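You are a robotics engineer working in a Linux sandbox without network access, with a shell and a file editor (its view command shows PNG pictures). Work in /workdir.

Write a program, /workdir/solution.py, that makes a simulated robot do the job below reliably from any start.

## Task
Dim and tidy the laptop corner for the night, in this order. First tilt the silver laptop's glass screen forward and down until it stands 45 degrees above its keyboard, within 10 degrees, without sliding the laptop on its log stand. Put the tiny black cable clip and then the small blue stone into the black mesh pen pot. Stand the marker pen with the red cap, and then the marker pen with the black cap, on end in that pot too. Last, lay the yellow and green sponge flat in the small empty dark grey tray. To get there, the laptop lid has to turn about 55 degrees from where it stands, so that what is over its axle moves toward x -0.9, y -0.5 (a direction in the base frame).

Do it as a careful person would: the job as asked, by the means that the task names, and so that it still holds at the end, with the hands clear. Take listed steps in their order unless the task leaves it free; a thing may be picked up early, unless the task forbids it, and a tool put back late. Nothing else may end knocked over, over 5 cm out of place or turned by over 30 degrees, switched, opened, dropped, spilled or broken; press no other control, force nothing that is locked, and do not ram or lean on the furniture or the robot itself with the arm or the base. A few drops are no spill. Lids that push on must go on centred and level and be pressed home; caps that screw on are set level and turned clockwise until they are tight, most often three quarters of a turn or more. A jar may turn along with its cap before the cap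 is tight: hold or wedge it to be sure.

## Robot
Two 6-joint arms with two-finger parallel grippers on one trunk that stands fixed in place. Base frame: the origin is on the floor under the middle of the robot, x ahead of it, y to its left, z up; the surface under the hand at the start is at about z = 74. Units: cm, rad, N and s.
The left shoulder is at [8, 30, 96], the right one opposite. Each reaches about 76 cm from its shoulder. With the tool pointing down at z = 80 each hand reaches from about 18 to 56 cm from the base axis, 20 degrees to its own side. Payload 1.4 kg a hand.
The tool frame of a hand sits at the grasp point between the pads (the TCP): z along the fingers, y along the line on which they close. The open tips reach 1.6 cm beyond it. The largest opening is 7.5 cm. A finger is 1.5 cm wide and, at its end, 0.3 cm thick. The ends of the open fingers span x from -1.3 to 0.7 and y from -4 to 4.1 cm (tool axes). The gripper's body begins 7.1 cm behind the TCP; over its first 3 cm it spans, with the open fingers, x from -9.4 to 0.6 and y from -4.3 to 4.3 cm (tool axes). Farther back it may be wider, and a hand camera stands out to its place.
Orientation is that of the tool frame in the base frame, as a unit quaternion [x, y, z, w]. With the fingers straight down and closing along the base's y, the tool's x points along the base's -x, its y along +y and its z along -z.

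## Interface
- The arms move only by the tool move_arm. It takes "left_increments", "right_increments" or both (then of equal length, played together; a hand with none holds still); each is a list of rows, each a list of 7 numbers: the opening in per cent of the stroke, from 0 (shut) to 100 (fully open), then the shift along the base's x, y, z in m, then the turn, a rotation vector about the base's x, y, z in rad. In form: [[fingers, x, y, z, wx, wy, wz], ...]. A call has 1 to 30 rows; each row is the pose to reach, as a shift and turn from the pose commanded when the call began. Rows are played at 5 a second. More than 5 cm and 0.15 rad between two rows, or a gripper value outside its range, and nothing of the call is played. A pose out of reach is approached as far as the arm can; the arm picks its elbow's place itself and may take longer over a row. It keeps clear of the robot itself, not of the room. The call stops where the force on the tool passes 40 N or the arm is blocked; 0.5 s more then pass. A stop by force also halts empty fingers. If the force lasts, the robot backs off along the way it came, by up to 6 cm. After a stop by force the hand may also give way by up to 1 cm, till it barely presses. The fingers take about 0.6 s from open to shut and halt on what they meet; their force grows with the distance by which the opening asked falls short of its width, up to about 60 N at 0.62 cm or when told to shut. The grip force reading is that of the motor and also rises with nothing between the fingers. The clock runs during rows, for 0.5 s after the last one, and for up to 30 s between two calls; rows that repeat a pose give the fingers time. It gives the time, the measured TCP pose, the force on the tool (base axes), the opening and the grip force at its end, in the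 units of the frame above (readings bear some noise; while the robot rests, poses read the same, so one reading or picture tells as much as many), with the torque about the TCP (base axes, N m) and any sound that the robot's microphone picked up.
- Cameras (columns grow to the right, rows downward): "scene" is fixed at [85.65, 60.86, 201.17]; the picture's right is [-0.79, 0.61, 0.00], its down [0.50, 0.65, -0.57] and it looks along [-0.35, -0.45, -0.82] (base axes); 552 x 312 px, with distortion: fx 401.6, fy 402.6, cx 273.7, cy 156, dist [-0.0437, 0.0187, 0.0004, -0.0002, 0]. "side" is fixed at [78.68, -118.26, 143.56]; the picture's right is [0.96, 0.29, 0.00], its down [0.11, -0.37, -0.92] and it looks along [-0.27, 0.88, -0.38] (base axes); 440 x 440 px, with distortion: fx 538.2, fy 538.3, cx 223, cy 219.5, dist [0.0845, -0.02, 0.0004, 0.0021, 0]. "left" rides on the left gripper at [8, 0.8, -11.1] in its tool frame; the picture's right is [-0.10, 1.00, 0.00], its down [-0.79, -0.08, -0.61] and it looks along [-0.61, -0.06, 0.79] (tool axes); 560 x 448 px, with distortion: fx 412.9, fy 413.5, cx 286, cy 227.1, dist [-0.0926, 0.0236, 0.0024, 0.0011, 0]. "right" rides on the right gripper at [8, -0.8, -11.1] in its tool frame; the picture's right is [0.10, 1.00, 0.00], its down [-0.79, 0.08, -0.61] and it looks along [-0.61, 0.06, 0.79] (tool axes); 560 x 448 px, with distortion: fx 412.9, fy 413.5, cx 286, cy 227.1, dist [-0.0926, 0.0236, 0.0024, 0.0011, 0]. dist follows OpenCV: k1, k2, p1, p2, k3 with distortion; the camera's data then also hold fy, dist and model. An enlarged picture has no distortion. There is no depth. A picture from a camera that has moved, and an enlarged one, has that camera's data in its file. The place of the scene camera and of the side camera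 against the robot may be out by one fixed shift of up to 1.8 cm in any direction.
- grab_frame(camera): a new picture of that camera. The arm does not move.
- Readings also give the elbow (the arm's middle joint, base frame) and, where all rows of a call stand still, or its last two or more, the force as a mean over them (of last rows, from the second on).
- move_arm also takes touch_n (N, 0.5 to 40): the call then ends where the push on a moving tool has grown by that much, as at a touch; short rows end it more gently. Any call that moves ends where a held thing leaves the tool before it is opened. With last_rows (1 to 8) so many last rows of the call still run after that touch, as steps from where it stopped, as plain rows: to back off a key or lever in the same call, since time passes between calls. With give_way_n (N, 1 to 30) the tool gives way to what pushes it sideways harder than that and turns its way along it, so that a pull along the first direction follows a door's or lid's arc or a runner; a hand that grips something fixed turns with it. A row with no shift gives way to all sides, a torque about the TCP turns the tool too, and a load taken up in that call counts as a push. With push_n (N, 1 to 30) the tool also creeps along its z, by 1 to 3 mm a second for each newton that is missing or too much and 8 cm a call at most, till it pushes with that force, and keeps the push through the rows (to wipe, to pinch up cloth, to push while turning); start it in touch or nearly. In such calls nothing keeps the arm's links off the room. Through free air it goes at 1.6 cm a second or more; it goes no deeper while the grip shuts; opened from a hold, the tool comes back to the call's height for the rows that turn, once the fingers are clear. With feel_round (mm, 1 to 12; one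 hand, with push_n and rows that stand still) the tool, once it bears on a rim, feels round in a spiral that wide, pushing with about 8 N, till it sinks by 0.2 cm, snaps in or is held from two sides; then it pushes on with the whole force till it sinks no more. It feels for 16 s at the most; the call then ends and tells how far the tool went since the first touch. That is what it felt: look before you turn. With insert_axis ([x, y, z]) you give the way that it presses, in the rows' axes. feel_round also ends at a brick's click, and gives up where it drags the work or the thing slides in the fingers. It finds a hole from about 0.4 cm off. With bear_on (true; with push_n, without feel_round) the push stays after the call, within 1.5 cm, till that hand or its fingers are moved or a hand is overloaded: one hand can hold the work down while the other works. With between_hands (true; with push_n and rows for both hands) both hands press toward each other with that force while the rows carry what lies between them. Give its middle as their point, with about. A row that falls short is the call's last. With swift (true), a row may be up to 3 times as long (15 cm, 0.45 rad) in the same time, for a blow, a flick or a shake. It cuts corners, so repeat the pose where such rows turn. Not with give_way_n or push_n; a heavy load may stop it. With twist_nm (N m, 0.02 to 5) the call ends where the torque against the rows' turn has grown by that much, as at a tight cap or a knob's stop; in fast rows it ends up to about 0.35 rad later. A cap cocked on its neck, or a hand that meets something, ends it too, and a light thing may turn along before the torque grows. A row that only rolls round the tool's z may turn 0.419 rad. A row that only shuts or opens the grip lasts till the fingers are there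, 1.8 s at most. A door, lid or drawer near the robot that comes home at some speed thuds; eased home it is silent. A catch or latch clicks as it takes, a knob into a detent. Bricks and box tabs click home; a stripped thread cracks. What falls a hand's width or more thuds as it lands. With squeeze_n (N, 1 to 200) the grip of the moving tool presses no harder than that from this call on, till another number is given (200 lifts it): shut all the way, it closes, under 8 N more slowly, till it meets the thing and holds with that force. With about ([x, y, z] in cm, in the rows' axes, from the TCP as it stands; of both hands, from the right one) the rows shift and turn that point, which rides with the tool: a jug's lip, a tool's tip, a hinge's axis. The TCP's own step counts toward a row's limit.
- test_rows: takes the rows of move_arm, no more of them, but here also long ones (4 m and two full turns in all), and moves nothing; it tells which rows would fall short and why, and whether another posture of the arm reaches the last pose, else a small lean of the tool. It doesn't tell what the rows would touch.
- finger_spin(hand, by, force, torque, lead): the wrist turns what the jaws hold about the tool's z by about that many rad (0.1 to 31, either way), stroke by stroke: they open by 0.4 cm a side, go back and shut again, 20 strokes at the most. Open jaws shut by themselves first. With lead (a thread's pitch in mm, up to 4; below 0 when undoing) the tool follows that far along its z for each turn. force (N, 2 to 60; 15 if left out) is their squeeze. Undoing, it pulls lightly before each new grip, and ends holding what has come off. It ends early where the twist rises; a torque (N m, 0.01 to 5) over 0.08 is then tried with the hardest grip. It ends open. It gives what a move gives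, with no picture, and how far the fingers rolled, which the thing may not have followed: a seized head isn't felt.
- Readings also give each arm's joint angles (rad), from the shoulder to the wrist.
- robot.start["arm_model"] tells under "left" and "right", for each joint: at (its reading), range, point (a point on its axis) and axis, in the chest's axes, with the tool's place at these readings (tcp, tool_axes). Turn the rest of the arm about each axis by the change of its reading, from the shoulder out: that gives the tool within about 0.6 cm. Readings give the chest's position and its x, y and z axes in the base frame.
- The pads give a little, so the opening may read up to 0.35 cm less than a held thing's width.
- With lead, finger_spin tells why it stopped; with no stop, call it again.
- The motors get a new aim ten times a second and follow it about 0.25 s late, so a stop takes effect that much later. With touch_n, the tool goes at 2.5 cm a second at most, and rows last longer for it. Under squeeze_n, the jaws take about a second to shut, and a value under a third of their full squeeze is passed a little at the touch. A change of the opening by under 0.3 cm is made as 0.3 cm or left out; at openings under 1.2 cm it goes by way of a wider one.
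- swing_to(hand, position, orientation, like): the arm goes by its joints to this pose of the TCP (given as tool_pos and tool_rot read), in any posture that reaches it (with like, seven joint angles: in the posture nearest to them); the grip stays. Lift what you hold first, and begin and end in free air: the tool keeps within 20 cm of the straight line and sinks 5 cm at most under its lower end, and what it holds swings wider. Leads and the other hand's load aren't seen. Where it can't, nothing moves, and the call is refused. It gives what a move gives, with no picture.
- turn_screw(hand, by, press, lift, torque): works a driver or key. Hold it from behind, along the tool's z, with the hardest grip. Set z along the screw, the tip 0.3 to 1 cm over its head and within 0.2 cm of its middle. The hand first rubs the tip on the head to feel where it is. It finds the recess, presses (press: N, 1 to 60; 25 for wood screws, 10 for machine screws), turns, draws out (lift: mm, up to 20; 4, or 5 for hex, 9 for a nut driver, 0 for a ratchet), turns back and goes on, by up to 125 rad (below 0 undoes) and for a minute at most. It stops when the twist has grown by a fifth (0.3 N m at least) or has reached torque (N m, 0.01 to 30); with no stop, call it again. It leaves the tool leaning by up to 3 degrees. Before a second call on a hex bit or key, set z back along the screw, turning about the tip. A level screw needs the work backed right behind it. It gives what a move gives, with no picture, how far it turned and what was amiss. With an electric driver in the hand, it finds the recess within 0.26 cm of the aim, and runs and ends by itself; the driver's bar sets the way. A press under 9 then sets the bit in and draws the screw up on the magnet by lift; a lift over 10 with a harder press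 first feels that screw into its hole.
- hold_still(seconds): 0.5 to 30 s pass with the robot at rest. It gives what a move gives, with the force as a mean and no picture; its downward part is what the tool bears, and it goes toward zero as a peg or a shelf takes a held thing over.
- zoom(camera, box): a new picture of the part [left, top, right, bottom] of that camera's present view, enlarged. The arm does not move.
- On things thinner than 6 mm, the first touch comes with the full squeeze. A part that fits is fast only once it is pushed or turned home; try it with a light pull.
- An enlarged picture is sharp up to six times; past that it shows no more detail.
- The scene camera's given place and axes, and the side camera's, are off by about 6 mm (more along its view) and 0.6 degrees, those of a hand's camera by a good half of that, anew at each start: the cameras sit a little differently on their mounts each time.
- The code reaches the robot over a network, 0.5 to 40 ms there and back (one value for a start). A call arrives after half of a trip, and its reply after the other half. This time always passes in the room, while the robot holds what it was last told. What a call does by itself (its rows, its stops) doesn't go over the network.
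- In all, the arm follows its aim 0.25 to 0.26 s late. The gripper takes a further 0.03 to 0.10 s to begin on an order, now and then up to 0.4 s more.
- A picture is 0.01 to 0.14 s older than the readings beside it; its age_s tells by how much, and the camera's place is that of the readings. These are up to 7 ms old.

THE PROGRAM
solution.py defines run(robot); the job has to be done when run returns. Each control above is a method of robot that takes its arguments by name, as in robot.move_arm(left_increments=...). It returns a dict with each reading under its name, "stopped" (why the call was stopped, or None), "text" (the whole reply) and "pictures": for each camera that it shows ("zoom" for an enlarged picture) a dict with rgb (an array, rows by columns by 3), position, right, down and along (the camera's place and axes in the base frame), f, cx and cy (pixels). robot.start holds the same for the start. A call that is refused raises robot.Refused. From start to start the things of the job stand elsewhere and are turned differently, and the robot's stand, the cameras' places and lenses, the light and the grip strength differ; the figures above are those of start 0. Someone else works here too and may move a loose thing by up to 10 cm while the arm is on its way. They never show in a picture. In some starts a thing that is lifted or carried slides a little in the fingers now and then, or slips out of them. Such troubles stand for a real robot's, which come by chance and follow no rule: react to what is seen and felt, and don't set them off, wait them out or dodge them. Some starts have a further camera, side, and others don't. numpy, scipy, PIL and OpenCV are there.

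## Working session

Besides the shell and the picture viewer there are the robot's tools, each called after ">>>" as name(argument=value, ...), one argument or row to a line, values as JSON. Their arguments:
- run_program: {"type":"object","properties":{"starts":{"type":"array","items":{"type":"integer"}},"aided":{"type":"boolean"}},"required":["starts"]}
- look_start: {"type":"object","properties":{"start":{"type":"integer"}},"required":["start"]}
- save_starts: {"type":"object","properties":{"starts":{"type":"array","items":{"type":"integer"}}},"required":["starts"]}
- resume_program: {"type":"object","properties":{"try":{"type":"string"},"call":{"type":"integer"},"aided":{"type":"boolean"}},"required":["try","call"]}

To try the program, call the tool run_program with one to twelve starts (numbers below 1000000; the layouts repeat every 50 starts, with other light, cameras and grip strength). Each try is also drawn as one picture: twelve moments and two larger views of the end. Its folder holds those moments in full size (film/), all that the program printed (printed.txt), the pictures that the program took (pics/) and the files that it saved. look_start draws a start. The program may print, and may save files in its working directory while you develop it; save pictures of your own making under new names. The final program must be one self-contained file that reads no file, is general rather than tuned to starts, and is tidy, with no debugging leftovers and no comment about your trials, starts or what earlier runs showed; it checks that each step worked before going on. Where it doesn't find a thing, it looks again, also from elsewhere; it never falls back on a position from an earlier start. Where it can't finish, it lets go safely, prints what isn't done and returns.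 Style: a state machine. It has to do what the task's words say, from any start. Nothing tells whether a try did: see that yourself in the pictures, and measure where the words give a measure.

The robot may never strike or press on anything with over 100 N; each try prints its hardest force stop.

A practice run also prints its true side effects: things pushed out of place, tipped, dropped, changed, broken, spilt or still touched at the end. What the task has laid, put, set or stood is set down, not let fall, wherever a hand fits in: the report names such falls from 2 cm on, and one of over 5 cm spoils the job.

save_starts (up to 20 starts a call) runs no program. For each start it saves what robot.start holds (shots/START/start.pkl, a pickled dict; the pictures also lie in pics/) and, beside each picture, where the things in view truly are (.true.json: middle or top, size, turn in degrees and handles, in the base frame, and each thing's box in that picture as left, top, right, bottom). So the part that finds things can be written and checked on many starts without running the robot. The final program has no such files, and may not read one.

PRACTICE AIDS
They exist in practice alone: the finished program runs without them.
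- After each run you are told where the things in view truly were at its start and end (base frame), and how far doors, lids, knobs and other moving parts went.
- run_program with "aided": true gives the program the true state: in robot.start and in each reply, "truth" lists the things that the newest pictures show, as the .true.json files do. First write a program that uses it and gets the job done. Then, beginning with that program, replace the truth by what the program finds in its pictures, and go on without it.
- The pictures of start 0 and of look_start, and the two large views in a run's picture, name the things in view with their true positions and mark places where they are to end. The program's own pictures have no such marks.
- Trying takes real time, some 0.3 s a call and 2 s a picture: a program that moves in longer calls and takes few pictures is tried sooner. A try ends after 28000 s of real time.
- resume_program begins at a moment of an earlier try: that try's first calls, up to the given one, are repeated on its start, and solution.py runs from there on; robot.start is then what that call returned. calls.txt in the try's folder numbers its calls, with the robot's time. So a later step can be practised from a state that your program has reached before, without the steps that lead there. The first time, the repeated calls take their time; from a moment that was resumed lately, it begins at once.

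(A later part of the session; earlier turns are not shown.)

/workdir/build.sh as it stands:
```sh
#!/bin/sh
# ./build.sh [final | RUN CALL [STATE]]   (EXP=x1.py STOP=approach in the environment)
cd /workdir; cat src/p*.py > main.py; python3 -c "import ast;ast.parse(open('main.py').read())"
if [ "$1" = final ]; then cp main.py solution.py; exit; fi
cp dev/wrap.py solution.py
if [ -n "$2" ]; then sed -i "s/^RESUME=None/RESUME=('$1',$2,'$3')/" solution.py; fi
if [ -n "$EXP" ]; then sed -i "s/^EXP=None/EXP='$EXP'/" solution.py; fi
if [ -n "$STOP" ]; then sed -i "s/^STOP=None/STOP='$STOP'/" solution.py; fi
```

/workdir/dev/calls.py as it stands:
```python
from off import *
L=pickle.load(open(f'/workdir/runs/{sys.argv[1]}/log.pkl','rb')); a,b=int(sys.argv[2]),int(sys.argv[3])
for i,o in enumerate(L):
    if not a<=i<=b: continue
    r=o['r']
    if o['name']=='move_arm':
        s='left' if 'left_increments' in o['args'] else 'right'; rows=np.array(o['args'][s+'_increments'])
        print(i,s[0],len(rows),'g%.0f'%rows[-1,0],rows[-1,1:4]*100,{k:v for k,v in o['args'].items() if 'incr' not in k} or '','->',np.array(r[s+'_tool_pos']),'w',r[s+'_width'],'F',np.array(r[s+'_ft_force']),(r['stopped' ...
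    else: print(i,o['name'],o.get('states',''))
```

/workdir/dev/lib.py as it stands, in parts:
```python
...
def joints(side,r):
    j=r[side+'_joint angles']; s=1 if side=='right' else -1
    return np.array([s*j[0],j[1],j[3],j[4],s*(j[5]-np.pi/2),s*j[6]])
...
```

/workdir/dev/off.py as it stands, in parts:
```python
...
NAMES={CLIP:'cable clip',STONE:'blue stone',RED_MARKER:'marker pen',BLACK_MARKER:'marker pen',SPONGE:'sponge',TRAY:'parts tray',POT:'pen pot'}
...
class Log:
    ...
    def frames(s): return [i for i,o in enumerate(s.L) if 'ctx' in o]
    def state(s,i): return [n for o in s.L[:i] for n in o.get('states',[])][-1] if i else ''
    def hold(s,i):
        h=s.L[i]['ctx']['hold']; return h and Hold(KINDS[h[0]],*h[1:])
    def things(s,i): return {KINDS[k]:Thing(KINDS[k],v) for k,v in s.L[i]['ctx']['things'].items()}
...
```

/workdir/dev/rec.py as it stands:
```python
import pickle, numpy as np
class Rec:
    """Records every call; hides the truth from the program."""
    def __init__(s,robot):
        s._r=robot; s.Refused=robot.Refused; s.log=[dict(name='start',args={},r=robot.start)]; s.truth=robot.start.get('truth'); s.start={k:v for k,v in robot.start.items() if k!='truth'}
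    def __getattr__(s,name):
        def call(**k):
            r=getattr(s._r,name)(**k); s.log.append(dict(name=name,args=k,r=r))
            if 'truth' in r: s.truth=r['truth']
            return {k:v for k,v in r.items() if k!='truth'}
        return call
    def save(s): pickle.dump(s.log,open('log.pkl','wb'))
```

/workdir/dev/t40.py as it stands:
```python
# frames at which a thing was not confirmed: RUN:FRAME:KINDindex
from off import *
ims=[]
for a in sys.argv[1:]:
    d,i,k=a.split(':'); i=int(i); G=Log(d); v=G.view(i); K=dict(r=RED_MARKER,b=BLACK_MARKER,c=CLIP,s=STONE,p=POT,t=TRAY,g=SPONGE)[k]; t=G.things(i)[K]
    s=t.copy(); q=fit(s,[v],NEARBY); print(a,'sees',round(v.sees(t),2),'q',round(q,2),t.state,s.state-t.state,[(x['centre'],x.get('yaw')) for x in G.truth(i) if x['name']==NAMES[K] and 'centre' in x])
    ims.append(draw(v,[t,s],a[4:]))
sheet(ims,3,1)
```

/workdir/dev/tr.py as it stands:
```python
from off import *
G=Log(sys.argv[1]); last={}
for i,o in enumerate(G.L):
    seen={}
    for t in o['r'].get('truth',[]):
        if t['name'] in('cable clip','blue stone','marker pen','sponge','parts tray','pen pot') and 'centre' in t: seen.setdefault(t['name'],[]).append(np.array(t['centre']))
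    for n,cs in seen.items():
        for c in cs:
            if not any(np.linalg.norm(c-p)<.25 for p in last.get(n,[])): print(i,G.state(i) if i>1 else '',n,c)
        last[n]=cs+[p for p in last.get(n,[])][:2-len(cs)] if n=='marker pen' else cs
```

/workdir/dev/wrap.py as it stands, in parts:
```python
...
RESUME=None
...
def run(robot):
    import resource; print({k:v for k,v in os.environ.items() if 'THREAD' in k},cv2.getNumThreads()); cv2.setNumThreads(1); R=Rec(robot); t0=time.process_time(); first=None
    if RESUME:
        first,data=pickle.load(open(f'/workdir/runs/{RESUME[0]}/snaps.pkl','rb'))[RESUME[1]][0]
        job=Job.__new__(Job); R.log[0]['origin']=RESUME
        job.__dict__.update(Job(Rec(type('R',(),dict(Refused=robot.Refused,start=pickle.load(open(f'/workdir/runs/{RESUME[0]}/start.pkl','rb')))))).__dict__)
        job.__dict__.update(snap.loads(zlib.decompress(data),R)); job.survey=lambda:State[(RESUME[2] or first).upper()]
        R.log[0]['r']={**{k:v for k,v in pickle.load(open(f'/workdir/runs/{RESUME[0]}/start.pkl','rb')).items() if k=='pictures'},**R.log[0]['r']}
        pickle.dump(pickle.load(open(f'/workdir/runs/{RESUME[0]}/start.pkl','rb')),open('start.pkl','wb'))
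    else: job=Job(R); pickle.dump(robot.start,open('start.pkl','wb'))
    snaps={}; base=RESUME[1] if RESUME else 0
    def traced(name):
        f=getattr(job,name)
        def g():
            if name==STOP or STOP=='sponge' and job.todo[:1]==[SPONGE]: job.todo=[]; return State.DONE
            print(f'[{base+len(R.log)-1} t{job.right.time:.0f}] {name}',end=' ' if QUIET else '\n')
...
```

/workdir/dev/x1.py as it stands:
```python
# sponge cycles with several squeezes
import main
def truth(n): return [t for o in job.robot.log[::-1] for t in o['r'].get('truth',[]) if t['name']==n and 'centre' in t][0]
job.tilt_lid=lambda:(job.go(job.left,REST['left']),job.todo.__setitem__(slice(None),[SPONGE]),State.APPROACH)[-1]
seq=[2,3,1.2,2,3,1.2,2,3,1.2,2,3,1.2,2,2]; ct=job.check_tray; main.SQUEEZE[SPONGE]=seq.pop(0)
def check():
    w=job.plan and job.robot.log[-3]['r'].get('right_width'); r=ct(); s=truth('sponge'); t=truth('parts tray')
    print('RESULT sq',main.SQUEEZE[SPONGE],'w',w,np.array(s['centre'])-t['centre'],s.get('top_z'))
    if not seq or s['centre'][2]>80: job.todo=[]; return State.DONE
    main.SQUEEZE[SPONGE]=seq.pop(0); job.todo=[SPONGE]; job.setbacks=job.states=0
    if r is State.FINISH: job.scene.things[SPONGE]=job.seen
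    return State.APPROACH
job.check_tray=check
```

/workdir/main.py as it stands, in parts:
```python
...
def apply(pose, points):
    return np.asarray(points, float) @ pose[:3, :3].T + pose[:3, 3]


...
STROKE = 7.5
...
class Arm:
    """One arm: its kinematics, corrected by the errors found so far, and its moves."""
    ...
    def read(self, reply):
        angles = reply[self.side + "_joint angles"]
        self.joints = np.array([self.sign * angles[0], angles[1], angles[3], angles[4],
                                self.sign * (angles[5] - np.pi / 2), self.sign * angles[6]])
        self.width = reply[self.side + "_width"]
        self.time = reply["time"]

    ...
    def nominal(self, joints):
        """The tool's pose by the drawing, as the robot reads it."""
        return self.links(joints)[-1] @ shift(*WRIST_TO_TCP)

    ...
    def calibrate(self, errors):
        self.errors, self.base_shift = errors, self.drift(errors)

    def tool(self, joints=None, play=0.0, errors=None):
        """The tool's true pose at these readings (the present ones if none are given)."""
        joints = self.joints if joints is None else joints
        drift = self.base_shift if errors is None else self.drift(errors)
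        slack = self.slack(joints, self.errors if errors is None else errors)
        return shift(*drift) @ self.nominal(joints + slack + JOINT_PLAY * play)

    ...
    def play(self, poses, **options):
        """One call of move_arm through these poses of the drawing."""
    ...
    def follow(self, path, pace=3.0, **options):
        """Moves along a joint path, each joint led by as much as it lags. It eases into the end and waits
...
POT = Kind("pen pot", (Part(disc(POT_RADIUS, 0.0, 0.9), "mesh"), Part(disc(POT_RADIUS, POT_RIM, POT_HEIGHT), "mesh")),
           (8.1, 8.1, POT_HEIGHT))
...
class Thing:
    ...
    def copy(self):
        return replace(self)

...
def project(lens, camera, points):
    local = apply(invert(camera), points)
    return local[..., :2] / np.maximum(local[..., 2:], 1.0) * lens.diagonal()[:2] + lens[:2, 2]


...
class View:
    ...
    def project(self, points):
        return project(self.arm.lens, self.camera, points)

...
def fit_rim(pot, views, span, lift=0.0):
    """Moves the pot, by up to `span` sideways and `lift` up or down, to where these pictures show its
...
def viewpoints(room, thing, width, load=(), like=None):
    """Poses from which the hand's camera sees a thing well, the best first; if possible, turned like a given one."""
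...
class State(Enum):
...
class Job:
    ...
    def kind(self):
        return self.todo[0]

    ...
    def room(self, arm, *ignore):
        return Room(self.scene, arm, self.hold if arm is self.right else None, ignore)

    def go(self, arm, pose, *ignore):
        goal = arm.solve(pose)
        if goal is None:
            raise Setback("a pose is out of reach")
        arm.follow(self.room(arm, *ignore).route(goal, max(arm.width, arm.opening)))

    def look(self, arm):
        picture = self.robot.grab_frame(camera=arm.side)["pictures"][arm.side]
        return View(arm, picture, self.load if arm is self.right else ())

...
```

```bash
cd /workdir; cat > dev/x4.py <<'E'
# does the picture move after a move?
import main
def check_pot():
    a=job.right; a.opening=STROKE; pot=job.scene.things[POT]
    poses=viewpoints(job.room(a),pot,STROKE)[:2]
    for n in range(2):
      for pose in poses:
        job.go(a,pose); print('\npose',a.joints,end=' ')
        for k in range(6):
            v=job.look(a); s=pot.copy(); q=fit_rim(s,[v],4.0); p=job.robot.log[-1]['r']
            print('\n   ',k,round(q,2),s.state[:3]-pot.state[:3],v.project(s.state[:3]+[0,0,9.5])-v.project(pot.state[:3]+[0,0,9.5]),p.get('time'),end=' ')
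    job.todo=[]; return State.DONE
def check_pot():
    a=job.right; a.opening=STROKE; pot=job.scene.things[POT]
    poses=viewpoints(job.room(a),pot,STROKE)[:2]; out=[]
    for n in range(2):
      for pose in poses:
        job.go(a,pose); pics=[]
        for k in range(7):
            pics.append((job.robot.grab_frame(camera='right')['pictures']['right'])); time.sleep(.15)
        a.play([a.nominal(a.joints)]*1); pics.append((job.robot.grab_frame(camera='right')['pictures']['right']))
        out.append((a.joints,pics))
    for j,pics in out:
        print('\npose',j)
        g=[cv2.cvtColor(p['rgb'],cv2.COLOR_RGB2GRAY)[:170].astype(np.float32) for p in pics]
        for p,x in zip(pics,g): print('  ',np.round(cv2.phaseCorrelate(g[-1],x)[0],1),np.round(p['position'],2),p.get('age_s'))
    job.todo=[]; return State.DONE
job.check_pot=check_pot
E
EXP=x4.py ./build.sh 027_start28 115
```

```text
(no output)
```

>>> resume_program(
  try="027_start28",
  call=115,
  aided=true,
)

```text
start 28: the program ran to its end; ended at 312 s after 0 calls; force stops 0; side effects: none; picture: runs/028_start28/film.png
truly, at the start (base frame, cm): laptop lid middle [64.0, 32.9, 95.8], turned to 100.1 degrees (shut 0.0, open 125.0); cable clip middle [42.1, -20.5, 75.1], turned 89.0 degrees; pen pot middle [62.2, -11.3, 78.9], turned -94.0 degrees; blue stone middle [40.0, 3.0, 75.2], turned -90.0 degrees; marker pen middle [41.3, -11.3, 74.9], turned -80.0 degrees; pen pot top [62.2, -11.3, 74.4], turned -94.0 degrees; marker pen middle [46.8, -1.5, 74.9], turned 1.0 degrees; sponge middle [34.0, -7.6, 75.6]; parts tray top [50.5, -21.1, 74.3], turned 85.0 degrees; laptop function key middle [45.8, 35.1, 84.2], slid to -0.0 (shut 0.0, open 0.2); laptop alt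 key middle [46.9, 33.2, 84.2], slid to -0.0 (shut 0.0, open 0.2); laptop control key middle [44.7, 37.0, 84.2], slid to -0.0 (shut 0.0, open 0.2); laptop z key middle [48.8, 34.3, 84.2], slid to -0.0 (shut 0.0, open 0.2); laptop shift key middle [47.1, 37.1, 84.2], slid to -0.0 (shut 0.0, open 0.2); laptop x key middle [49.9, 32.4, 84.2], slid to -0.0 (shut 0.0, open 0.2); laptop c key middle [51.0, 30.5, 84.2], slid to -0.0 (shut 0.0, open 0.2)
truly, at the end (base frame, cm): laptop lid middle [55.2, 27.8, 92.4], turned to 43.1 degrees (shut 0.0, open 125.0); cable clip middle [62.4, -9.2, 75.5], turned 124.0 degrees; pen pot middle [63.0, -11.3, 78.9], turned -94.0 degrees; blue stone middle [62.4, -12.5, 75.8], turned 121.0 degrees; marker pen middle [64.7, -12.6, 81.1], turned -61.0 degrees; pen pot top [63.0, -11.3, 74.4], turned -94.0 degrees; marker pen middle [46.8, -1.5, 74.9], turned 1.0 degrees; sponge middle [34.0, -7.6, 75.6]; parts tray top [50.5, -21.1, 74.3], turned 85.0 degrees; midi keyboard low g key middle [73.0, -16.4, 79.4], turned to -0.0 degrees (shut 0.0, open 3.0); midi keyboard low f key middle [73.7, -13.9, 79.4], turned to -0.0 degrees (shut 0.0, open 3.0); midi keyboard low a key middle [73.0, -18.7, 79.4], turned to -0.0 degrees (shut 0.0, open 3.0); midi keyboard low e key middle [73.8, -11.8, 79.4], turned to -0.0 degrees (shut 0.0, open 3.0); midi keyboard low d key middle [72.6, -9.3, 79.4], turned to -0.0 degrees (shut 0.0, open 3.0); midi keyboard low b key middle [73.7, -21.2, 79.4], turned to -0.0 degrees (shut 0.0, open 3.0); midi keyboard low c key middle [73.8, -6.8, 79.4], turned to -0.0 degrees (shut 0.0, open 3.0)
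truly, parts that move: laptop lid turns from 0 (shut) to 125 (open) degrees: 100.1 at the start, 43.1 to 100.1 on the way, 43.1 at the end; laptop function key slides from 0 (shut) to 2 (open) mm: -0 at the start, -0 to -0 on the way, -0 at the end; laptop alt key slides from 0 (shut) to 2 (open) mm: -0 at the start, -0 to -0 on the way, -0 at the end; laptop control key slides from 0 (shut) to 2 (open) mm: -0 at the start, -0 to -0 on the way, -0 at the end; laptop z key slides from 0 (shut) to 2 (open) mm: -0 at the start, -0 to -0 on the way, -0 at the end; laptop shift key slides from 0 (shut) to 2 (open) mm: -0 at the start, -0 to -0 on the way, -0 at the end; laptop x key slides from 0 (shut) to 2 (open) mm: -0 at the start, -0 to -0 on the way, -0 at the end; laptop c key slides from 0 (shut) to 2 (open) mm: -0 at the start, -0 to -0 on the way, -0 at the end
{'OPENBLAS_NUM_THREADS': '1', 'OMP_NUM_THREADS': '1'} 2
AttributeError: 'View' object has no attribute 'maps'. Did you mean: 'map'?
cpu 0 calls 1 MB 104
```

```bash
cd /workdir; cat dev/snap.py; python3 - <<'E'
s=open('dev/wrap.py').read()
s=s.replace("job.survey=lambda:State[(RESUME[2] or first).upper()]","job.survey=lambda:State[(RESUME[2] or first).upper()]\n        for v in job.scene.views: v.maps={}")
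open('dev/wrap.py','w').write(s)
E
EXP=x4.py ./build.sh 027_start28 115; cat runs/028_start28/trace.txt
```

```text
import pickle,io,main
from main import *
KINDS={k.name:k for k in (*DESK_KINDS,LID)}
def _state(v): return {k:x for k,x in v.__dict__.items() if k not in('rgb','maps','hidden')}
View.__getstate__=_state
def dumps(job):
    class P(pickle.Pickler):
        def persistent_id(s,o): return 'robot' if o is job.robot else o.name if isinstance(o,Kind) and KINDS.get(o.name) is o else None
    b=io.BytesIO(); P(b).dump({k:v for k,v in job.__dict__.items() if not callable(v) or k=='robot'}); return b.getvalue()
def loads(data,robot):
    class U(pickle.Unpickler):
        def persistent_load(s,p): return robot if p=='robot' else KINDS[p]
    return U(io.BytesIO(data)).load()
[115 t305] survey Traceback (most recent call last):
  File "solution.py", line 40, in run
    try: job.run()
         ~~~~~~~^^
  File "/workdir/main.py", line 1652, in run
    view.maps.clear()
    ^^^^^^^^^
AttributeError: 'View' object has no attribute 'maps'. Did you mean: 'map'?
```

>>> resume_program(
  try="027_start28",
  call=115,
  aided=true,
)

```text
start 28: the program ran to its end; ended at 334 s after 40 calls; force stops 0; side effects: none; picture: runs/029_start28/film.png
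truly, at the start (base frame, cm): laptop lid middle [64.0, 32.9, 95.8], turned to 100.1 degrees (shut 0.0, open 125.0); cable clip middle [42.1, -20.5, 75.1], turned 89.0 degrees; pen pot middle [62.2, -11.3, 78.9], turned -94.0 degrees; blue stone middle [40.0, 3.0, 75.2], turned -90.0 degrees; marker pen middle [41.3, -11.3, 74.9], turned -80.0 degrees; pen pot top [62.2, -11.3, 74.4], turned -94.0 degrees; marker pen middle [46.8, -1.5, 74.9], turned 1.0 degrees; sponge middle [34.0, -7.6, 75.6]; parts tray top [50.5, -21.1, 74.3], turned 85.0 degrees; laptop function key middle [45.8, 35.1, 84.2], slid to -0.0 (shut 0.0, open 0.2); laptop alt key middle [46.9, 33.2, 84.2], slid to -0.0 (shut 0.0, open 0.2); laptop control key middle [44.7, 37.0, 84.2], slid to -0.0 (shut 0.0, open 0.2); laptop z key middle [48.8, 34.3, 84.2], slid to -0.0 (shut 0.0, open 0.2); laptop shift key middle [47.1, 37.1, 84.2], slid to -0.0 (shut 0.0, open 0.2); laptop x key middle [49.9, 32.4, 84.2], slid to -0.0 (shut 0.0, open 0.2); laptop c key middle [51.0, 30.5, 84.2], slid to -0.0 (shut 0.0, open 0.2)
truly, at the end (base frame, cm): laptop lid middle [55.2, 27.8, 92.4], turned to 43.1 degrees (shut 0.0, open 125.0); cable clip middle [62.4, -9.2, 75.5], turned 124.0 degrees; pen pot middle [63.0, -11.3, 78.9], turned -94.0 degrees; blue stone middle [62.4, -12.5, 75.8], turned 121.0 degrees; marker pen middle [64.7, -12.6, 81.1], turned -61.0 degrees; pen pot top [63.0, -11.3, 74.4], turned -94.0 degrees; marker pen middle [46.8, -1.5, 74.9], turned 1.0 degrees; sponge middle [34.0, -7.6, 75.6]; parts tray top [50.5, -21.1, 74.3], turned 85.0 degrees; parts tray middle [50.5, -21.1, 74.8], turned 85.0 degrees; midi keyboard pad three middle [71.7, -2.3, 81.1], slid to -0.0 (shut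 0.0, open 0.2); midi keyboard low d key middle [72.6, -9.3, 79.4], turned to -0.0 degrees (shut 0.0, open 3.0); laptop right key middle [57.9, 14.2, 84.2], slid to -0.0 (shut 0.0, open 0.2); midi keyboard low e key middle [73.8, -11.8, 79.4], turned to -0.0 degrees (shut 0.0, open 3.0); midi keyboard low g key middle [73.0, -16.4, 79.4], turned to -0.0 degrees (shut 0.0, open 3.0); midi keyboard low f key middle [73.7, -13.9, 79.4], turned to -0.0 degrees (shut 0.0, open 3.0)
truly, parts that move: laptop lid turns from 0 (shut) to 125 (open) degrees: 100.1 at the start, 43.1 to 100.1 on the way, 43.1 at the end; laptop function key slides from 0 (shut) to 2 (open) mm: -0 at the start, -0 to -0 on the way, -0 at the end; laptop alt key slides from 0 (shut) to 2 (open) mm: -0 at the start, -0 to -0 on the way, -0 at the end; laptop control key slides from 0 (shut) to 2 (open) mm: -0 at the start, -0 to -0 on the way, -0 at the end; laptop z key slides from 0 (shut) to 2 (open) mm: -0 at the start, -0 to -0 on the way, -0 at the end; laptop shift key slides from 0 (shut) to 2 (open) mm: -0 at the start, -0 to -0 on the way, -0 at the end; laptop x key slides from 0 (shut) to 2 (open) mm: -0 at the start, -0 to -0 on the way, -0 at the end; laptop c key slides from 0 (shut) to 2 (open) mm: -0 at the start, -0 to -0 on the way, -0 at the end
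{'OPENBLAS_NUM_THREADS': '1', 'OMP_NUM_THREADS': '1'} 2
cpu 1 calls 41 MB 132
```

```bash
cd /workdir; cat runs/029_start28/trace.txt; cat runs/029_start28/calls.txt | sed -n 114,135p
```

```text
[115 t305] survey 
pose [ 0.31  0.99  0.58  1.23  0.   -0.01]
   [-2.9 26.8] [ 45.37 -18.5   99.95] 0.044
   [-1.4 12.6] [ 45.39 -18.5   99.97] 0.048
   [-0.1  1.1] [ 45.43 -18.47 100.06] 0.018
   [0.1 0.2] [ 45.44 -18.46 100.07] 0.022
   [0.1 0.1] [ 45.45 -18.46 100.07] 0.026
   [0.1 0.1] [ 45.45 -18.46 100.07] 0.02
   [0.  0.1] [ 45.45 -18.46 100.08] 0.023
   [-0. -0.] [ 45.45 -18.46 100.08] 0.049

pose [0.48 0.58 1.18 0.93 0.28 0.63]
   [ -7.1 -25.4] [ 37.97  -7.72 102.1 ] 0.021
   [ -4.8 -16.2] [ 37.97  -7.72 102.1 ] 0.048
   [-0.7 -1.8] [ 37.92  -7.74 102.  ] 0.019
   [ 0.  -0.1] [ 37.86  -7.75 101.94] 0.022
   [ 0.  -0.1] [ 37.86  -7.75 101.94] 0.049
   [ 0.  -0.1] [ 37.86  -7.75 101.94] 0.02
   [ 0.  -0.1] [ 37.86  -7.75 101.94] 0.047
   [0. 0.] [ 37.85  -7.75 101.94] 0.039

pose [0.31 0.94 0.68 1.16 0.   0.01]
   [-0.1 -0. ] [ 45.2  -18.24  99.89] 0.022
   [-0.1 -0. ] [ 45.2  -18.25  99.9 ] 0.025
   [-0.1 -0. ] [ 45.2  -18.25  99.9 ] 0.029
   [-0.1 -0. ] [ 45.2  -18.25  99.9 ] 0.023
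   [-0.1 -0. ] [ 45.2  -18.25  99.9 ] 0.027
   [-0. -0.] [ 45.2  -18.25  99.9 ] 0.02
   [-0. -0.] [ 45.2  -18.25  99.9 ] 0.034
   [0. 0.] [ 45.21 -18.25  99.9 ] 0.049

pose [0.47 0.56 1.2  0.91 0.27 0.62]
   [ 0.  -0.1] [ 37.72  -8.12 101.94] 0.022
   [ 0.  -0.1] [ 37.72  -8.12 101.94] 0.026
   [ 0.  -0.1] [ 37.72  -8.12 101.94] 0.029
   [ 0.  -0.1] [ 37.72  -8.12 101.94] 0.023
   [ 0.  -0.1] [ 37.72  -8.12 101.94] 0.037
   [ 0. -0.] [ 37.71  -8.12 101.94] 0.041
   [ 0. -0.] [ 37.71  -8.12 101.94] 0.044
   [0. 0.] [ 37.71  -8.11 101.94] 0.036
114 305.1 s move_arm
115 312.2 s move_arm
116 318.4 s move_arm
117 318.4 s grab_frame
118 318.6 s grab_frame
119 318.7 s grab_frame
120 318.9 s grab_frame
121 319.1 s grab_frame
122 319.2 s grab_frame
123 319.4 s grab_frame
124 320.3 s move_arm
125 320.3 s grab_frame
126 322.9 s move_arm
127 322.9 s grab_frame
128 323.0 s grab_frame
129 323.2 s grab_frame
130 323.4 s grab_frame
131 323.5 s grab_frame
132 323.7 s grab_frame
133 323.9 s grab_frame
134 324.8 s move_arm
135 324.8 s grab_frame
```

```bash
cd /workdir/dev; python3 - <<'E'
from off import *
np.set_printoptions(precision=3)
G=Log('029_start28')
for i,o in enumerate(G.L[1:22],1):
    r=o['r']
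    if o['name']=='move_arm': print(i,'move',len(o['args']['right_increments']),r['time'],r['right_joint angles'],r['right_tool_pos'],r['right_tool_rot'])
    else:
        p=r['pictures']['right']; print(i,np.array(p['position']),np.array(p['along']),np.array(p['right']),p['age_s'],[k for k in r if k not in('pictures','truth')])
print(G.L[2]['r']['text'])
E
```

```text
1 move 25 318.4 [0.307, 0.993, 0.0, 0.592, 1.23, 1.571, -0.012] [55.83, -14.26, 91.93] [-0.157, 0.974, 0.024, 0.161]
2 [ 45.37 -18.5   99.95] [ 0.773  0.314 -0.552] [-0.398  0.917 -0.035] 0.044 ['stopped', 'text', 'taken']
3 [ 45.39 -18.5   99.97] [ 0.774  0.315 -0.549] [-0.398  0.917 -0.035] 0.048 ['stopped', 'text', 'taken']
4 [ 45.43 -18.47 100.06] [ 0.776  0.316 -0.545] [-0.398  0.916 -0.036] 0.018 ['stopped', 'text', 'taken']
5 [ 45.44 -18.46 100.07] [ 0.777  0.316 -0.544] [-0.398  0.917 -0.036] 0.022 ['stopped', 'text', 'taken']
6 [ 45.45 -18.46 100.07] [ 0.777  0.316 -0.544] [-0.398  0.916 -0.036] 0.026 ['stopped', 'text', 'taken']
7 [ 45.45 -18.46 100.07] [ 0.777  0.316 -0.544] [-0.398  0.916 -0.036] 0.02 ['stopped', 'text', 'taken']
8 [ 45.45 -18.46 100.08] [ 0.777  0.316 -0.544] [-0.398  0.916 -0.036] 0.023 ['stopped', 'text', 'taken']
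9 move 1 320.3 [0.307, 0.993, 0.0, 0.581, 1.23, 1.571, -0.012] [56.01, -14.2, 92.19] [-0.156, 0.973, 0.025, 0.166]
10 [ 45.45 -18.46 100.08] [ 0.777  0.316 -0.544] [-0.398  0.916 -0.036] 0.049 ['stopped', 'text', 'taken']
11 move 10 322.9 [0.483, 0.576, 0.0, 1.169, 0.927, 1.85, 0.627] [50.64, -9.0, 96.67] [0.101, 0.958, 0.006, 0.267]
12 [ 37.97  -7.72 102.1 ] [ 0.927 -0.097 -0.362] [0.11  0.994 0.016] 0.021 ['stopped', 'text', 'taken']
13 [ 37.97  -7.72 102.1 ] [ 0.927 -0.097 -0.362] [0.11  0.994 0.015] 0.048 ['stopped', 'text', 'taken']
14 [ 37.92  -7.74 102.  ] [ 0.925 -0.098 -0.366] [0.11  0.994 0.013] 0.019 ['stopped', 'text', 'taken']
15 [ 37.86  -7.75 101.94] [ 0.925 -0.098 -0.367] [0.11  0.994 0.012] 0.022 ['stopped', 'text', 'taken']
16 [ 37.86  -7.75 101.94] [ 0.925 -0.098 -0.367] [0.11  0.994 0.012] 0.049 ['stopped', 'text', 'taken']
17 [ 37.86  -7.75 101.94] [ 0.925 -0.098 -0.367] [0.11  0.994 0.012] 0.02 ['stopped', 'text', 'taken']
18 [ 37.86  -7.75 101.94] [ 0.925 -0.098 -0.367] [0.11  0.994 0.012] 0.047 ['stopped', 'text', 'taken']
19 move 1 324.8 [0.483, 0.576, 0.0, 1.176, 0.927, 1.85, 0.627] [50.49, -9.05, 96.41] [0.102, 0.959, 0.004, 0.264]
20 [ 37.85  -7.75 101.94] [ 0.925 -0.098 -0.368] [0.11  0.994 0.012] 0.039 ['stopped', 'text', 'taken']
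21 move 10 327.4 [0.309, 0.944, 0.0, 0.675, 1.164, 1.573, 0.007] [55.96, -14.06, 92.24] [-0.147, 0.973, 0.027, 0.176]
taken
```

```bash
cd /workdir; for r in 026_start30 027_start38 026_start33 026_start7 027_start5; do echo == $r; grep -h -B1 Setback runs/$r/trace.txt runs/$r/printed.txt 2>/dev/null | grep -v '^--' | cut -c1-220 | head -6; done; cd dev; for r in 026_start30 027_start38 026_start33 026_start7 027_start5; do python3 tr.py $r | head -12 | cut -c1-200; done
```

```text
== 026_start30
Done: put the blue stone into the pot.
[84 t230] approach [88 t242] grasp [94 t256] aim Setback in AIM: the pen pot is not where it was
[98 t263] recover [99 t265] search [107 t283] aim Setback in AIM: the pen pot is not where it was
Setback in AIM: the pen pot is not where it was
Setback in AIM: the pen pot is not where it was
== 027_start38
Done: put the cable clip into the pot.
[58 t157] approach Setback in APPROACH: the blue stone is not where it was
{'OPENBLAS_NUM_THREADS': '1', 'OMP_NUM_THREADS': '1'} 2
Setback in APPROACH: the blue stone is not where it was
== 026_start33
Done: put the cable clip into the pot.
[61 t171] approach Setback in APPROACH: the blue stone is not where it was
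Setback in APPROACH: the blue stone is not where it was
== 026_start7
Done: tilt the laptop's screen to 45 degrees.
[34 t110] approach Setback in APPROACH: the cable clip is not where it was
Setback in APPROACH: the cable clip is not where it was
== 027_start5
Done: tilt the laptop's screen to 45 degrees.
[34 t105] approach [38 t115] grasp Setback in GRASP: the fingers did not get round the cable clip
{'OPENBLAS_NUM_THREADS': '1', 'OMP_NUM_THREADS': '1'} 2
Setback in GRASP: the fingers did not get round the cable clip
0  cable clip [ 39.9 -25.8  75.1]
0  pen pot [ 59.4 -13.8  78.9]
0  blue stone [44.5 -8.1 75.2]
0  marker pen [ 43.  -35.2  74.9]
0  marker pen [ 51.  -15.   74.9]
0  sponge [ 35.5 -14.6  75.6]
1  parts tray [ 60.3 -34.4  74.8]
47 grasp cable clip [ 39.7 -25.9  80.9]
48 aim cable clip [ 57.1 -24.2  90.3]
50 put_in cable clip [ 61.3 -13.2  88.2]
52 put_in cable clip [ 60.1 -13.6  85.9]
53 put_in cable clip [ 60.3 -13.5  85.5]
0  cable clip [ 40.1 -23.3  75.1]
0  pen pot [62.  -7.  78.9]
0  blue stone [35.7 -3.6 75.2]
0  marker pen [ 36.5 -32.7  74.9]
0  marker pen [ 51.3 -17.8  74.9]
0  sponge [ 37.  -12.9  75.6]
35 approach parts tray [ 61.8 -25.3  74.8]
43 grasp cable clip [ 40.  -23.2  80.9]
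44 aim cable clip [ 59.7 -18.   89.7]
46 put_in cable clip [63.3 -5.7 87.2]
48 put_in cable clip [62.8 -6.4 86. ]
49 put_in cable clip [62.5 -6.6 84.8]
0  cable clip [ 37.6 -28.4  75.1]
0  pen pot [59.2 -9.6 78.9]
0  blue stone [38.3 -3.6 75.2]
0  marker pen [ 40.1 -19.5  74.9]
0  marker pen [ 48.2 -10.7  74.9]
0  sponge [ 38.  -12.   75.6]
1  parts tray [ 59.1 -29.7  74.8]
47 grasp cable clip [ 37.4 -28.6  81.1]
48 aim cable clip [ 56.6 -21.1  89.6]
50 put_in cable clip [60.5 -8.9 87.9]
52 put_in cable clip [59.8 -9.1 85.7]
53 put_in cable clip [60.1 -9.2 85.4]
0  cable clip [ 37.5 -21.6  75.1]
0  pen pot [ 56.2 -16.1  78.9]
0  blue stone [32.2 -4.9 75.2]
0  marker pen [ 31.5 -30.2  74.9]
0  marker pen [43.9 -8.2 74.9]
0  sponge [ 35.6 -12.8  75.6]
1  parts tray [ 51.  -30.4  74.8]
37 approach cable clip [ 29.8 -26.3  75.1]
51 grasp cable clip [ 30.1 -26.3  81.5]
52 aim cable clip [ 55.3 -26.5  90.2]
54 put_in cable clip [ 57.4 -15.9  87.7]
56 put_in cable clip [ 57.2 -15.9  86.3]
0  cable clip [ 28.3 -19.7  75.1]
0  pen pot [57.  -7.  78.9]
0  blue stone [40.1 -2.8 75.2]
0  marker pen [ 40.3 -27.2  74.9]
0  marker pen [ 46.  -10.   74.9]
0  sponge [ 37.1 -13.8  75.6]
1  parts tray [ 54.5 -27.8  74.8]
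51 grasp cable clip [ 28.7 -19.2  81.6]
52 aim cable clip [ 56.4 -17.7  88.9]
54 put_in cable clip [58.4 -6.7 87.3]
56 put_in cable clip [58.1 -6.6 85.6]
57 put_in cable clip [58.1 -6.5 84.7]
```

```bash
cd /workdir/dev; python3 - <<'E'
from off import *
for r,n in(('027_start38','blue stone'),('026_start33','blue stone'),('026_start30','pen pot')):
    G=Log(r); last=None
    for i,o in enumerate(G.L[:112]):
        t=[t['centre'] for t in o['r'].get('truth',[]) if t['name']==n and 'centre' in t]
        if t and (last is None or np.linalg.norm(np.array(t[0])-last)>.7): print(r,i,t[0]); last=np.array(t[0])
    print([(i,G.state(i)) for i in G.frames() if 55<i<112])
E
python3 calls.py 027_start5 34 52
```

```text
027_start38 0 [35.7, -3.6, 75.2]
027_start38 62 [37.7, 1.5, 75.2]
027_start38 76 [37.5, 1.1, 80.8]
027_start38 77 [56.7, -13.9, 91.2]
027_start38 78 [59.6, -18.1, 89.7]
027_start38 80 [62.8, -6.2, 87.7]
027_start38 82 [62.5, -6.6, 86.1]
027_start38 83 [62.5, -6.6, 84.8]
027_start38 84 [62.3, -6.6, 82.7]
027_start38 85 [60.9, -6.5, 75.8]
[(56, 'check_pot'), (58, 'check_pot'), (61, 'approach'), (63, 'approach'), (65, 'search'), (67, 'search'), (69, 'approach'), (71, 'approach'), (79, 'aim'), (81, 'put_in'), (89, 'check_pot'), (91, 'check_pot'), (93, 'approach'), (95, 'approach'), (102, 'aim'), (105, 'offer')]
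026_start33 0 [38.3, -3.6, 75.2]
026_start33 64 [35.1, 1.4, 75.2]
026_start33 80 [34.3, 2.1, 75.2]
026_start33 81 [34.4, 1.6, 79.2]
026_start33 82 [55.9, -21.3, 88.7]
026_start33 84 [59.5, -9.2, 87.8]
026_start33 86 [59.3, -9.3, 85.5]
026_start33 87 [59.5, -9.3, 84.5]
026_start33 88 [59.3, -9.4, 82.4]
026_start33 89 [59.2, -10.2, 75.6]
[(59, 'check_pot'), (61, 'check_pot'), (63, 'approach'), (65, 'approach'), (67, 'search'), (69, 'search'), (71, 'approach'), (73, 'approach'), (83, 'aim'), (85, 'put_in'), (93, 'check_pot'), (95, 'check_pot'), (97, 'approach'), (99, 'approach'), (106, 'aim'), (109, 'offer')]
026_start30 0 [59.4, -13.8, 78.9]
[(59, 'check_pot'), (61, 'check_pot'), (63, 'approach'), (65, 'approach'), (72, 'aim'), (74, 'put_in'), (82, 'check_pot'), (84, 'check_pot'), (86, 'approach'), (88, 'approach'), (96, 'aim'), (98, 'aim'), (101, 'search'), (103, 'search'), (105, 'search'), (107, 'search'), (109, 'aim'), (111, 'aim')]
34 grab_frame ['approach']
35 r 22 g61 [ -5.92  -2.37 -13.58]  -> [ 25.76 -18.71  85.21] w 4.62 F [-2.2 -2.6 -1. ]  
36 grab_frame 
37 r 6 g61 [ 1.58 -0.62 -3.51]  -> [ 27.62 -19.06  81.93] w 4.62 F [-0.7  1.9  0.9]  
38 grab_frame ['grasp']
39 r 6 g61 [-0.01 -0.22 -1.92] {'touch_n': 18.0} -> [ 27.56 -19.28  80.  ] w 4.62 F [-0.3  0.8  2.6]  
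40 r 6 g61 [ 0.06 -0.01 -1.79] {'touch_n': 18.0} -> [ 27.68 -19.29  78.28] w 4.62 F [0.4 1.4 2. ]  
41 r 6 g61 [-0.01  0.03 -2.2 ] {'touch_n': 18.0} -> [ 27.64 -19.32  78.04] w 4.62 F [-0.7  0.6  2.8]  
42 r 5 g61 [0.6  0.24 2.12]  -> [ 27.75 -19.24  79.6 ] w 4.62 F [ 0.6 -0.2 -3.4]  ['recover', 'approach']
43 r 24 g61 [-1.82 -3.27  4.32]  -> [ 26.29 -22.48  84.57] w 4.62 F [-0.2  0.5  2.4]  
44 grab_frame 
45 r 6 g61 [ 1.5   2.39 -2.49]  -> [ 27.83 -20.    82.04] w 4.62 F [ 0.1 -1.2  1.5]  
46 grab_frame ['grasp']
47 r 6 g61 [-0.02  0.03 -1.94] {'touch_n': 18.0} -> [ 27.89 -20.05  80.07] w 4.62 F [-0.5 -1.3  2.7]  
48 r 6 g61 [-0.15  0.2  -1.72] {'touch_n': 18.0} -> [ 27.75 -19.9   78.18] w 4.62 F [-0.7 -1.6  1.2]  
49 r 6 g61 [ 0.15 -0.4  -2.08] {'touch_n': 18.0} -> [ 27.84 -20.13  76.13] w 4.62 F [-0.4  0.7  2.4]  
50 r 4 g0 [0. 0. 0.] {'squeeze_n': 15} -> [ 27.71 -20.18  76.05] w 2.18 F [-0.9  0.   0.3]  
51 r 10 g0 [0.54 0.67 6.79]  -> [ 28.01 -19.72  82.47] w 2.18 F [ 0.  -0.7 -2. ]  ['aim']
52 r 16 g0 [27.38  0.88  6.54]  -> [ 55.57 -18.37  89.74] w 2.18 F [-6.3 -0.3 -0.9]  
```

```bash
cd /workdir/dev; python3 t40.py 026_start30:96:p 026_start30:98:p 026_start30:109:p 026_start30:111:p 027_start5:36:c 027_start5:38:c
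```

```text
026_start30:96:p sees 0.88 q 0.38 [ 59.53 -13.19  73.99  -0.13   0.  ] [ 0.2  -1.96  0.    0.    0.  ] [([59.5, -13.5, 78.9], 12.0)]
026_start30:98:p sees 1.0 q 0.22 [ 59.53 -13.19  73.99  -0.13   0.  ] [ 1.55 -0.85  0.05  0.    0.  ] [([59.5, -13.5, 78.9], 12.0)]
026_start30:109:p sees 1.0 q 0.16 [40.06 12.37 74.    0.22  0.  ] [1.96 1.24 0.01 0.   0.  ] [([59.5, -13.5, 78.9], 12.0)]
026_start30:111:p sees 1.0 q 0.46 [40.18 12.27 74.    0.42  0.  ] [-0.75 -1.7  -0.11  0.    0.  ] [([59.5, -13.5, 78.9], 12.0)]
027_start5:36:c sees 1.0 q 0.99 [ 28.19 -19.43  74.     9.02   0.  ] [-0.12  0.06 -0.01 -0.    0.  ] [([28.3, -19.7, 75.1], 159.0)]
027_start5:38:c sees 1.0 q 0.98 [ 28.2  -19.37  74.     9.02   0.  ] [ 0.06 -0.03 -0.    0.04  0.  ] [([28.3, -19.7, 75.1], 159.0)]
```

View /workdir/view/a.png

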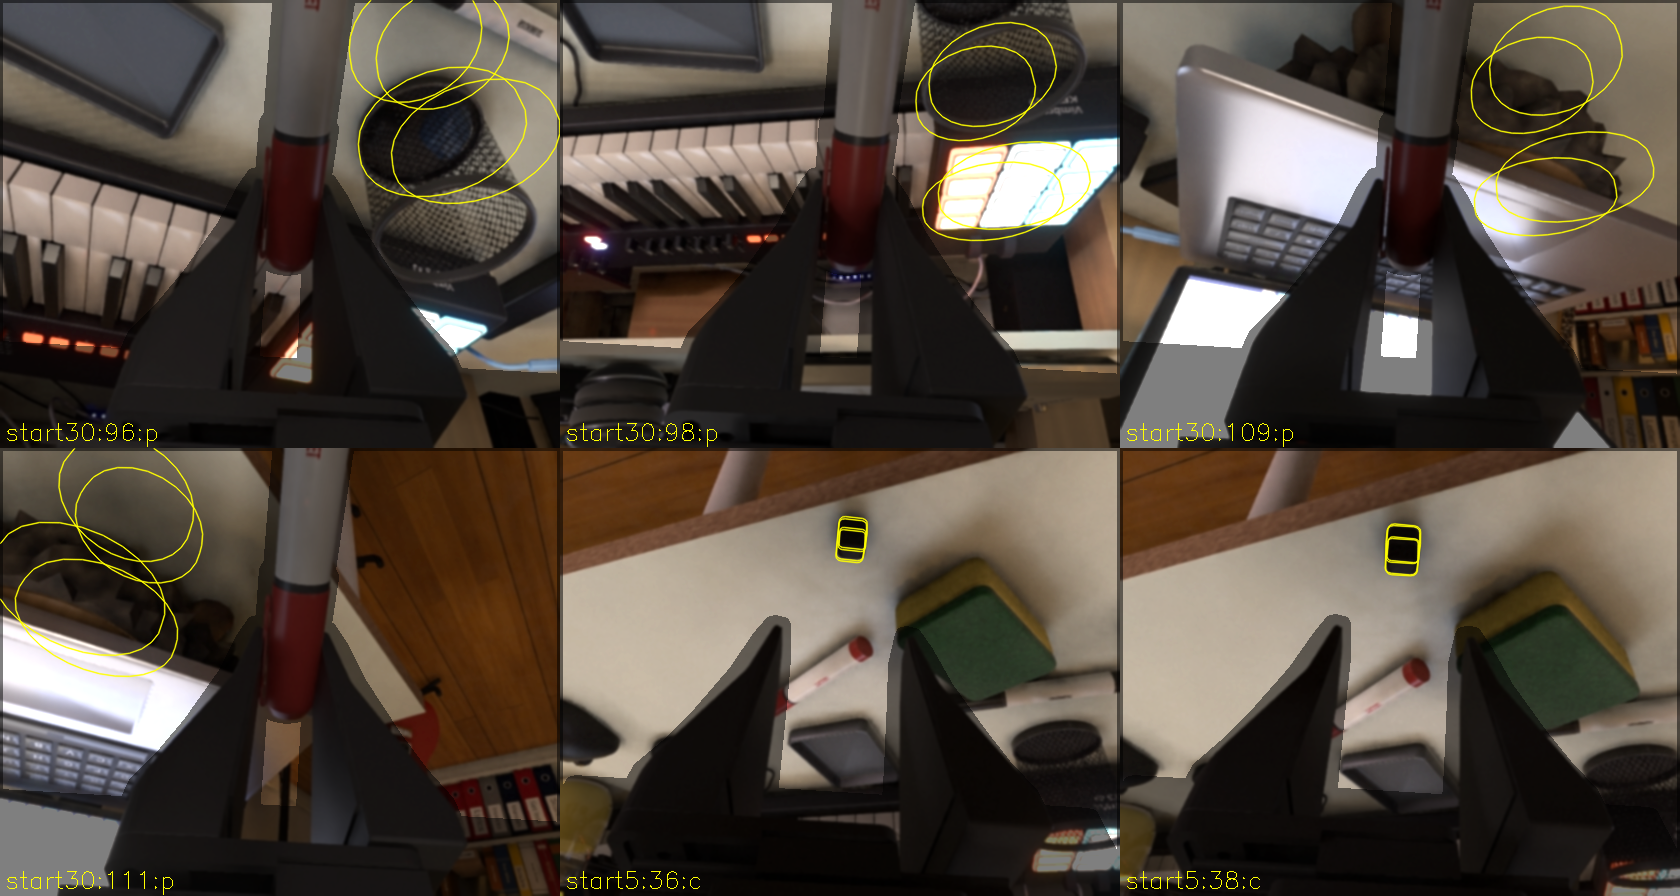

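```bash
cd /workdir/dev; cat > t45.py <<'E'
# true place of the held thing against the readings, by call
from off import *
import glob,os
rows=[]
for d in sorted(os.listdir('../runs')):
    if d[:3] not in sys.argv[1:] or not os.path.exists(f'../runs/{d}/log.pkl'): continue
    G=Log(d); a=Arm(G.rb,'right'); F=G.frames(); prev=None
    for i,o in enumerate(G.L):
        if o['name']!='move_arm' or 'right_increments' not in o['args']: continue
        before=a.joints.copy(); a.read(o['r'])
        nxt=[f for f in F if f>i and G.L[f]['ctx']['side']=='right']
        if not nxt or nxt[0]!=i+1: continue
        c=G.L[i+1]['ctx']; h=G.hold(i+1)
        if not h: continue
        a.calibrate(c['errors']); p=apply(a.tool()@h.pose,(0,0,h.kind.size[2]/2))
        T=[np.array(t['centre']) for t in o['r'].get('truth',[]) if t['name']==NAMES[h.kind] and 'centre' in t]
        if not T: continue
        e=min((t-p for t in T),key=np.linalg.norm); rows.append((np.linalg.norm(e),d,i,e,before,a.joints,len(o['args']['right_increments'])))
rows.sort(key=lambda r:-r[0]); print(len(rows))
for r in rows[:14]: print(*r[1:])
print(np.array(sorted((round(r[5][2],2),round(r[0],1)) for r in rows))[:40].T)
E
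python3 t45.py 023 024 026 027
```

```text
167
026_start30 97 [3.42 0.39 3.16] [ 0.14  1.07  0.42  1.29 -0.01 -0.22] [0.23 0.45 1.58 0.64 0.19 0.33] 14
026_start30 95 [-2.75 -0.6  -2.49] [-0.07  0.95  1.13  1.14  0.05 -0.24] [ 0.14  1.07  0.42  1.29 -0.01 -0.22] 11
027_start8 135 [-0.1  -1.77 -0.02] [ 0.23  0.67  0.96  1.17 -0.03 -0.15] [ 0.33  0.86  0.92  0.95 -0.04 -0.19] 9
026_start30 183 [-1.31 -0.5  -0.91] [ 0.13  0.84  0.63  1.35 -0.04 -0.25] [ 0.14  1.03  0.5   1.29 -0.02 -0.24] 7
027_start38 164 [-0.46 -1.44  0.18] [0.48 0.61 1.63 0.92 0.   0.12] [0.06 0.39 1.68 0.9  0.   1.44] 22
023_start3 150 [-0.32 -1.4   0.26] [0.07 0.79 1.46 1.15 0.03 0.04] [ 0.13  0.78  0.97  1.1  -0.01 -0.23] 11
027_start8 166 [-0.1  -1.38  0.24] [0.6  0.59 1.65 0.84 0.12 0.52] [0.59 0.04 2.02 0.71 0.23 0.39] 9
027_start38 132 [-0.75 -1.08 -0.3 ] [ 0.52  0.93  1.18  1.07  0.14 -1.55] [ 0.21  1.04  0.57  1.11 -0.07 -0.24] 27
027_start8 78 [-0.42 -1.25 -0.24] [ 0.33  0.87  0.94  0.96 -0.01 -0.16] [ 0.51  0.81  1.29  0.23  0.04 -0.  ] 15
027_start13 157 [-0.66 -1.11 -0.19] [ 0.43  0.28  2.1   0.45 -0.02 -0.17] [-0.02  0.14  1.74  1.07 -0.19 -0.88] 11
024_start23 148 [ 0.28 -1.13 -0.55] [ 0.21  1.16  0.28  1.35 -0.15  0.13] [ 0.23  0.98  0.77  0.97 -0.09 -0.21] 8
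026_start33 84 [-0.88 -0.89 -0.29] [ 0.18  0.7   1.22  0.74 -0.02 -0.12] [0.4  0.65 1.55 0.04 0.07 0.07] 15
023_start112 204 [-0.43 -1.19  0.17] [0.08 0.33 2.04 0.74 0.02 1.3 ] [0.08 0.42 1.58 1.02 0.03 1.74] 9
023_start2 73 [-0.57 -1.11 -0.07] [ 0.3   0.99  0.61  1.28 -0.03 -0.2 ] [ 0.5   0.63  1.52  0.28 -0.   -0.01] 16
[[0.38 0.42 0.5  0.5  0.56 0.56 0.57 0.58 0.61 0.61 0.63 0.69 0.7  0.73 0.73 0.74 0.75 0.75 0.77 0.77 0.79 0.81 0.81 0.83 0.83 0.84 0.84 0.85 0.86 0.86 0.86 0.87 0.87
  0.87 0.87 0.88 0.89 0.89 0.9  0.91]
 [0.3  3.8  0.8  1.7  0.7  0.8  1.3  0.8  0.3  1.   0.9  0.4  0.5  0.5  0.7  0.5  0.6  0.7  0.6  1.3  0.9  0.4  1.   0.4  1.2  0.6  0.9  0.2  0.5  0.6  0.6  0.3  0.5
  1.   1.2  0.3  0.5  0.9  0.7  0.5 ]]
```

```bash
cd /workdir; cat > dev/x4.py <<'E'
# does the picture move after a move?
import main
def check_pot():
    a=job.right; a.opening=STROKE; pot=job.scene.things[POT]; R=job.robot; home=a.joints.copy()
    poses=viewpoints(job.room(a),pot,STROKE)[:2]
    def lag(tag):
        g=lambda:cv2.cvtColor(R.grab_frame(camera='right')['pictures']['right']['rgb'],cv2.COLOR_RGB2GRAY)[:170].astype(np.float32)
        j=a.joints; p=g(); a.read(R.hold_still(seconds=1.5)); print('\n',tag,round(a.time),j,np.round(cv2.phaseCorrelate(g(),p)[0],1),(a.joints-j)*100,end=' ')
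    a.read(R.hold_still(seconds=10))
    job.go(a,poses[0]); lag('first'); job.go(a,poses[1]); lag('second')
    near=np.array([.3,.55,1.2,.9,0,0])
    for e in (.7,.6,.5,.42,.6,.5):
        far=np.array([.3,1.28-.5*e,e,1.5-.5*e,0,0])-[0,.05,0,0,0,0]
        a.follow([far]); lag(f'out {e}'); a.follow([near]); lag('back')
    job.todo=[]; return State.DONE
job.check_pot=check_pot
E
cat dev/rec.py; EXP=x4.py ./build.sh 027_start28 115
```

```text
import pickle, numpy as np
class Rec:
    """Records every call; hides the truth from the program."""
    def __init__(s,robot):
        s._r=robot; s.Refused=robot.Refused; s.log=[dict(name='start',args={},r=robot.start)]; s.truth=robot.start.get('truth'); s.start={k:v for k,v in robot.start.items() if k!='truth'}
    def __getattr__(s,name):
        def call(**k):
            r=getattr(s._r,name)(**k); s.log.append(dict(name=name,args=k,r=r))
            if 'truth' in r: s.truth=r['truth']
            return {k:v for k,v in r.items() if k!='truth'}
        return call
    def save(s): pickle.dump(s.log,open('log.pkl','wb'))
```

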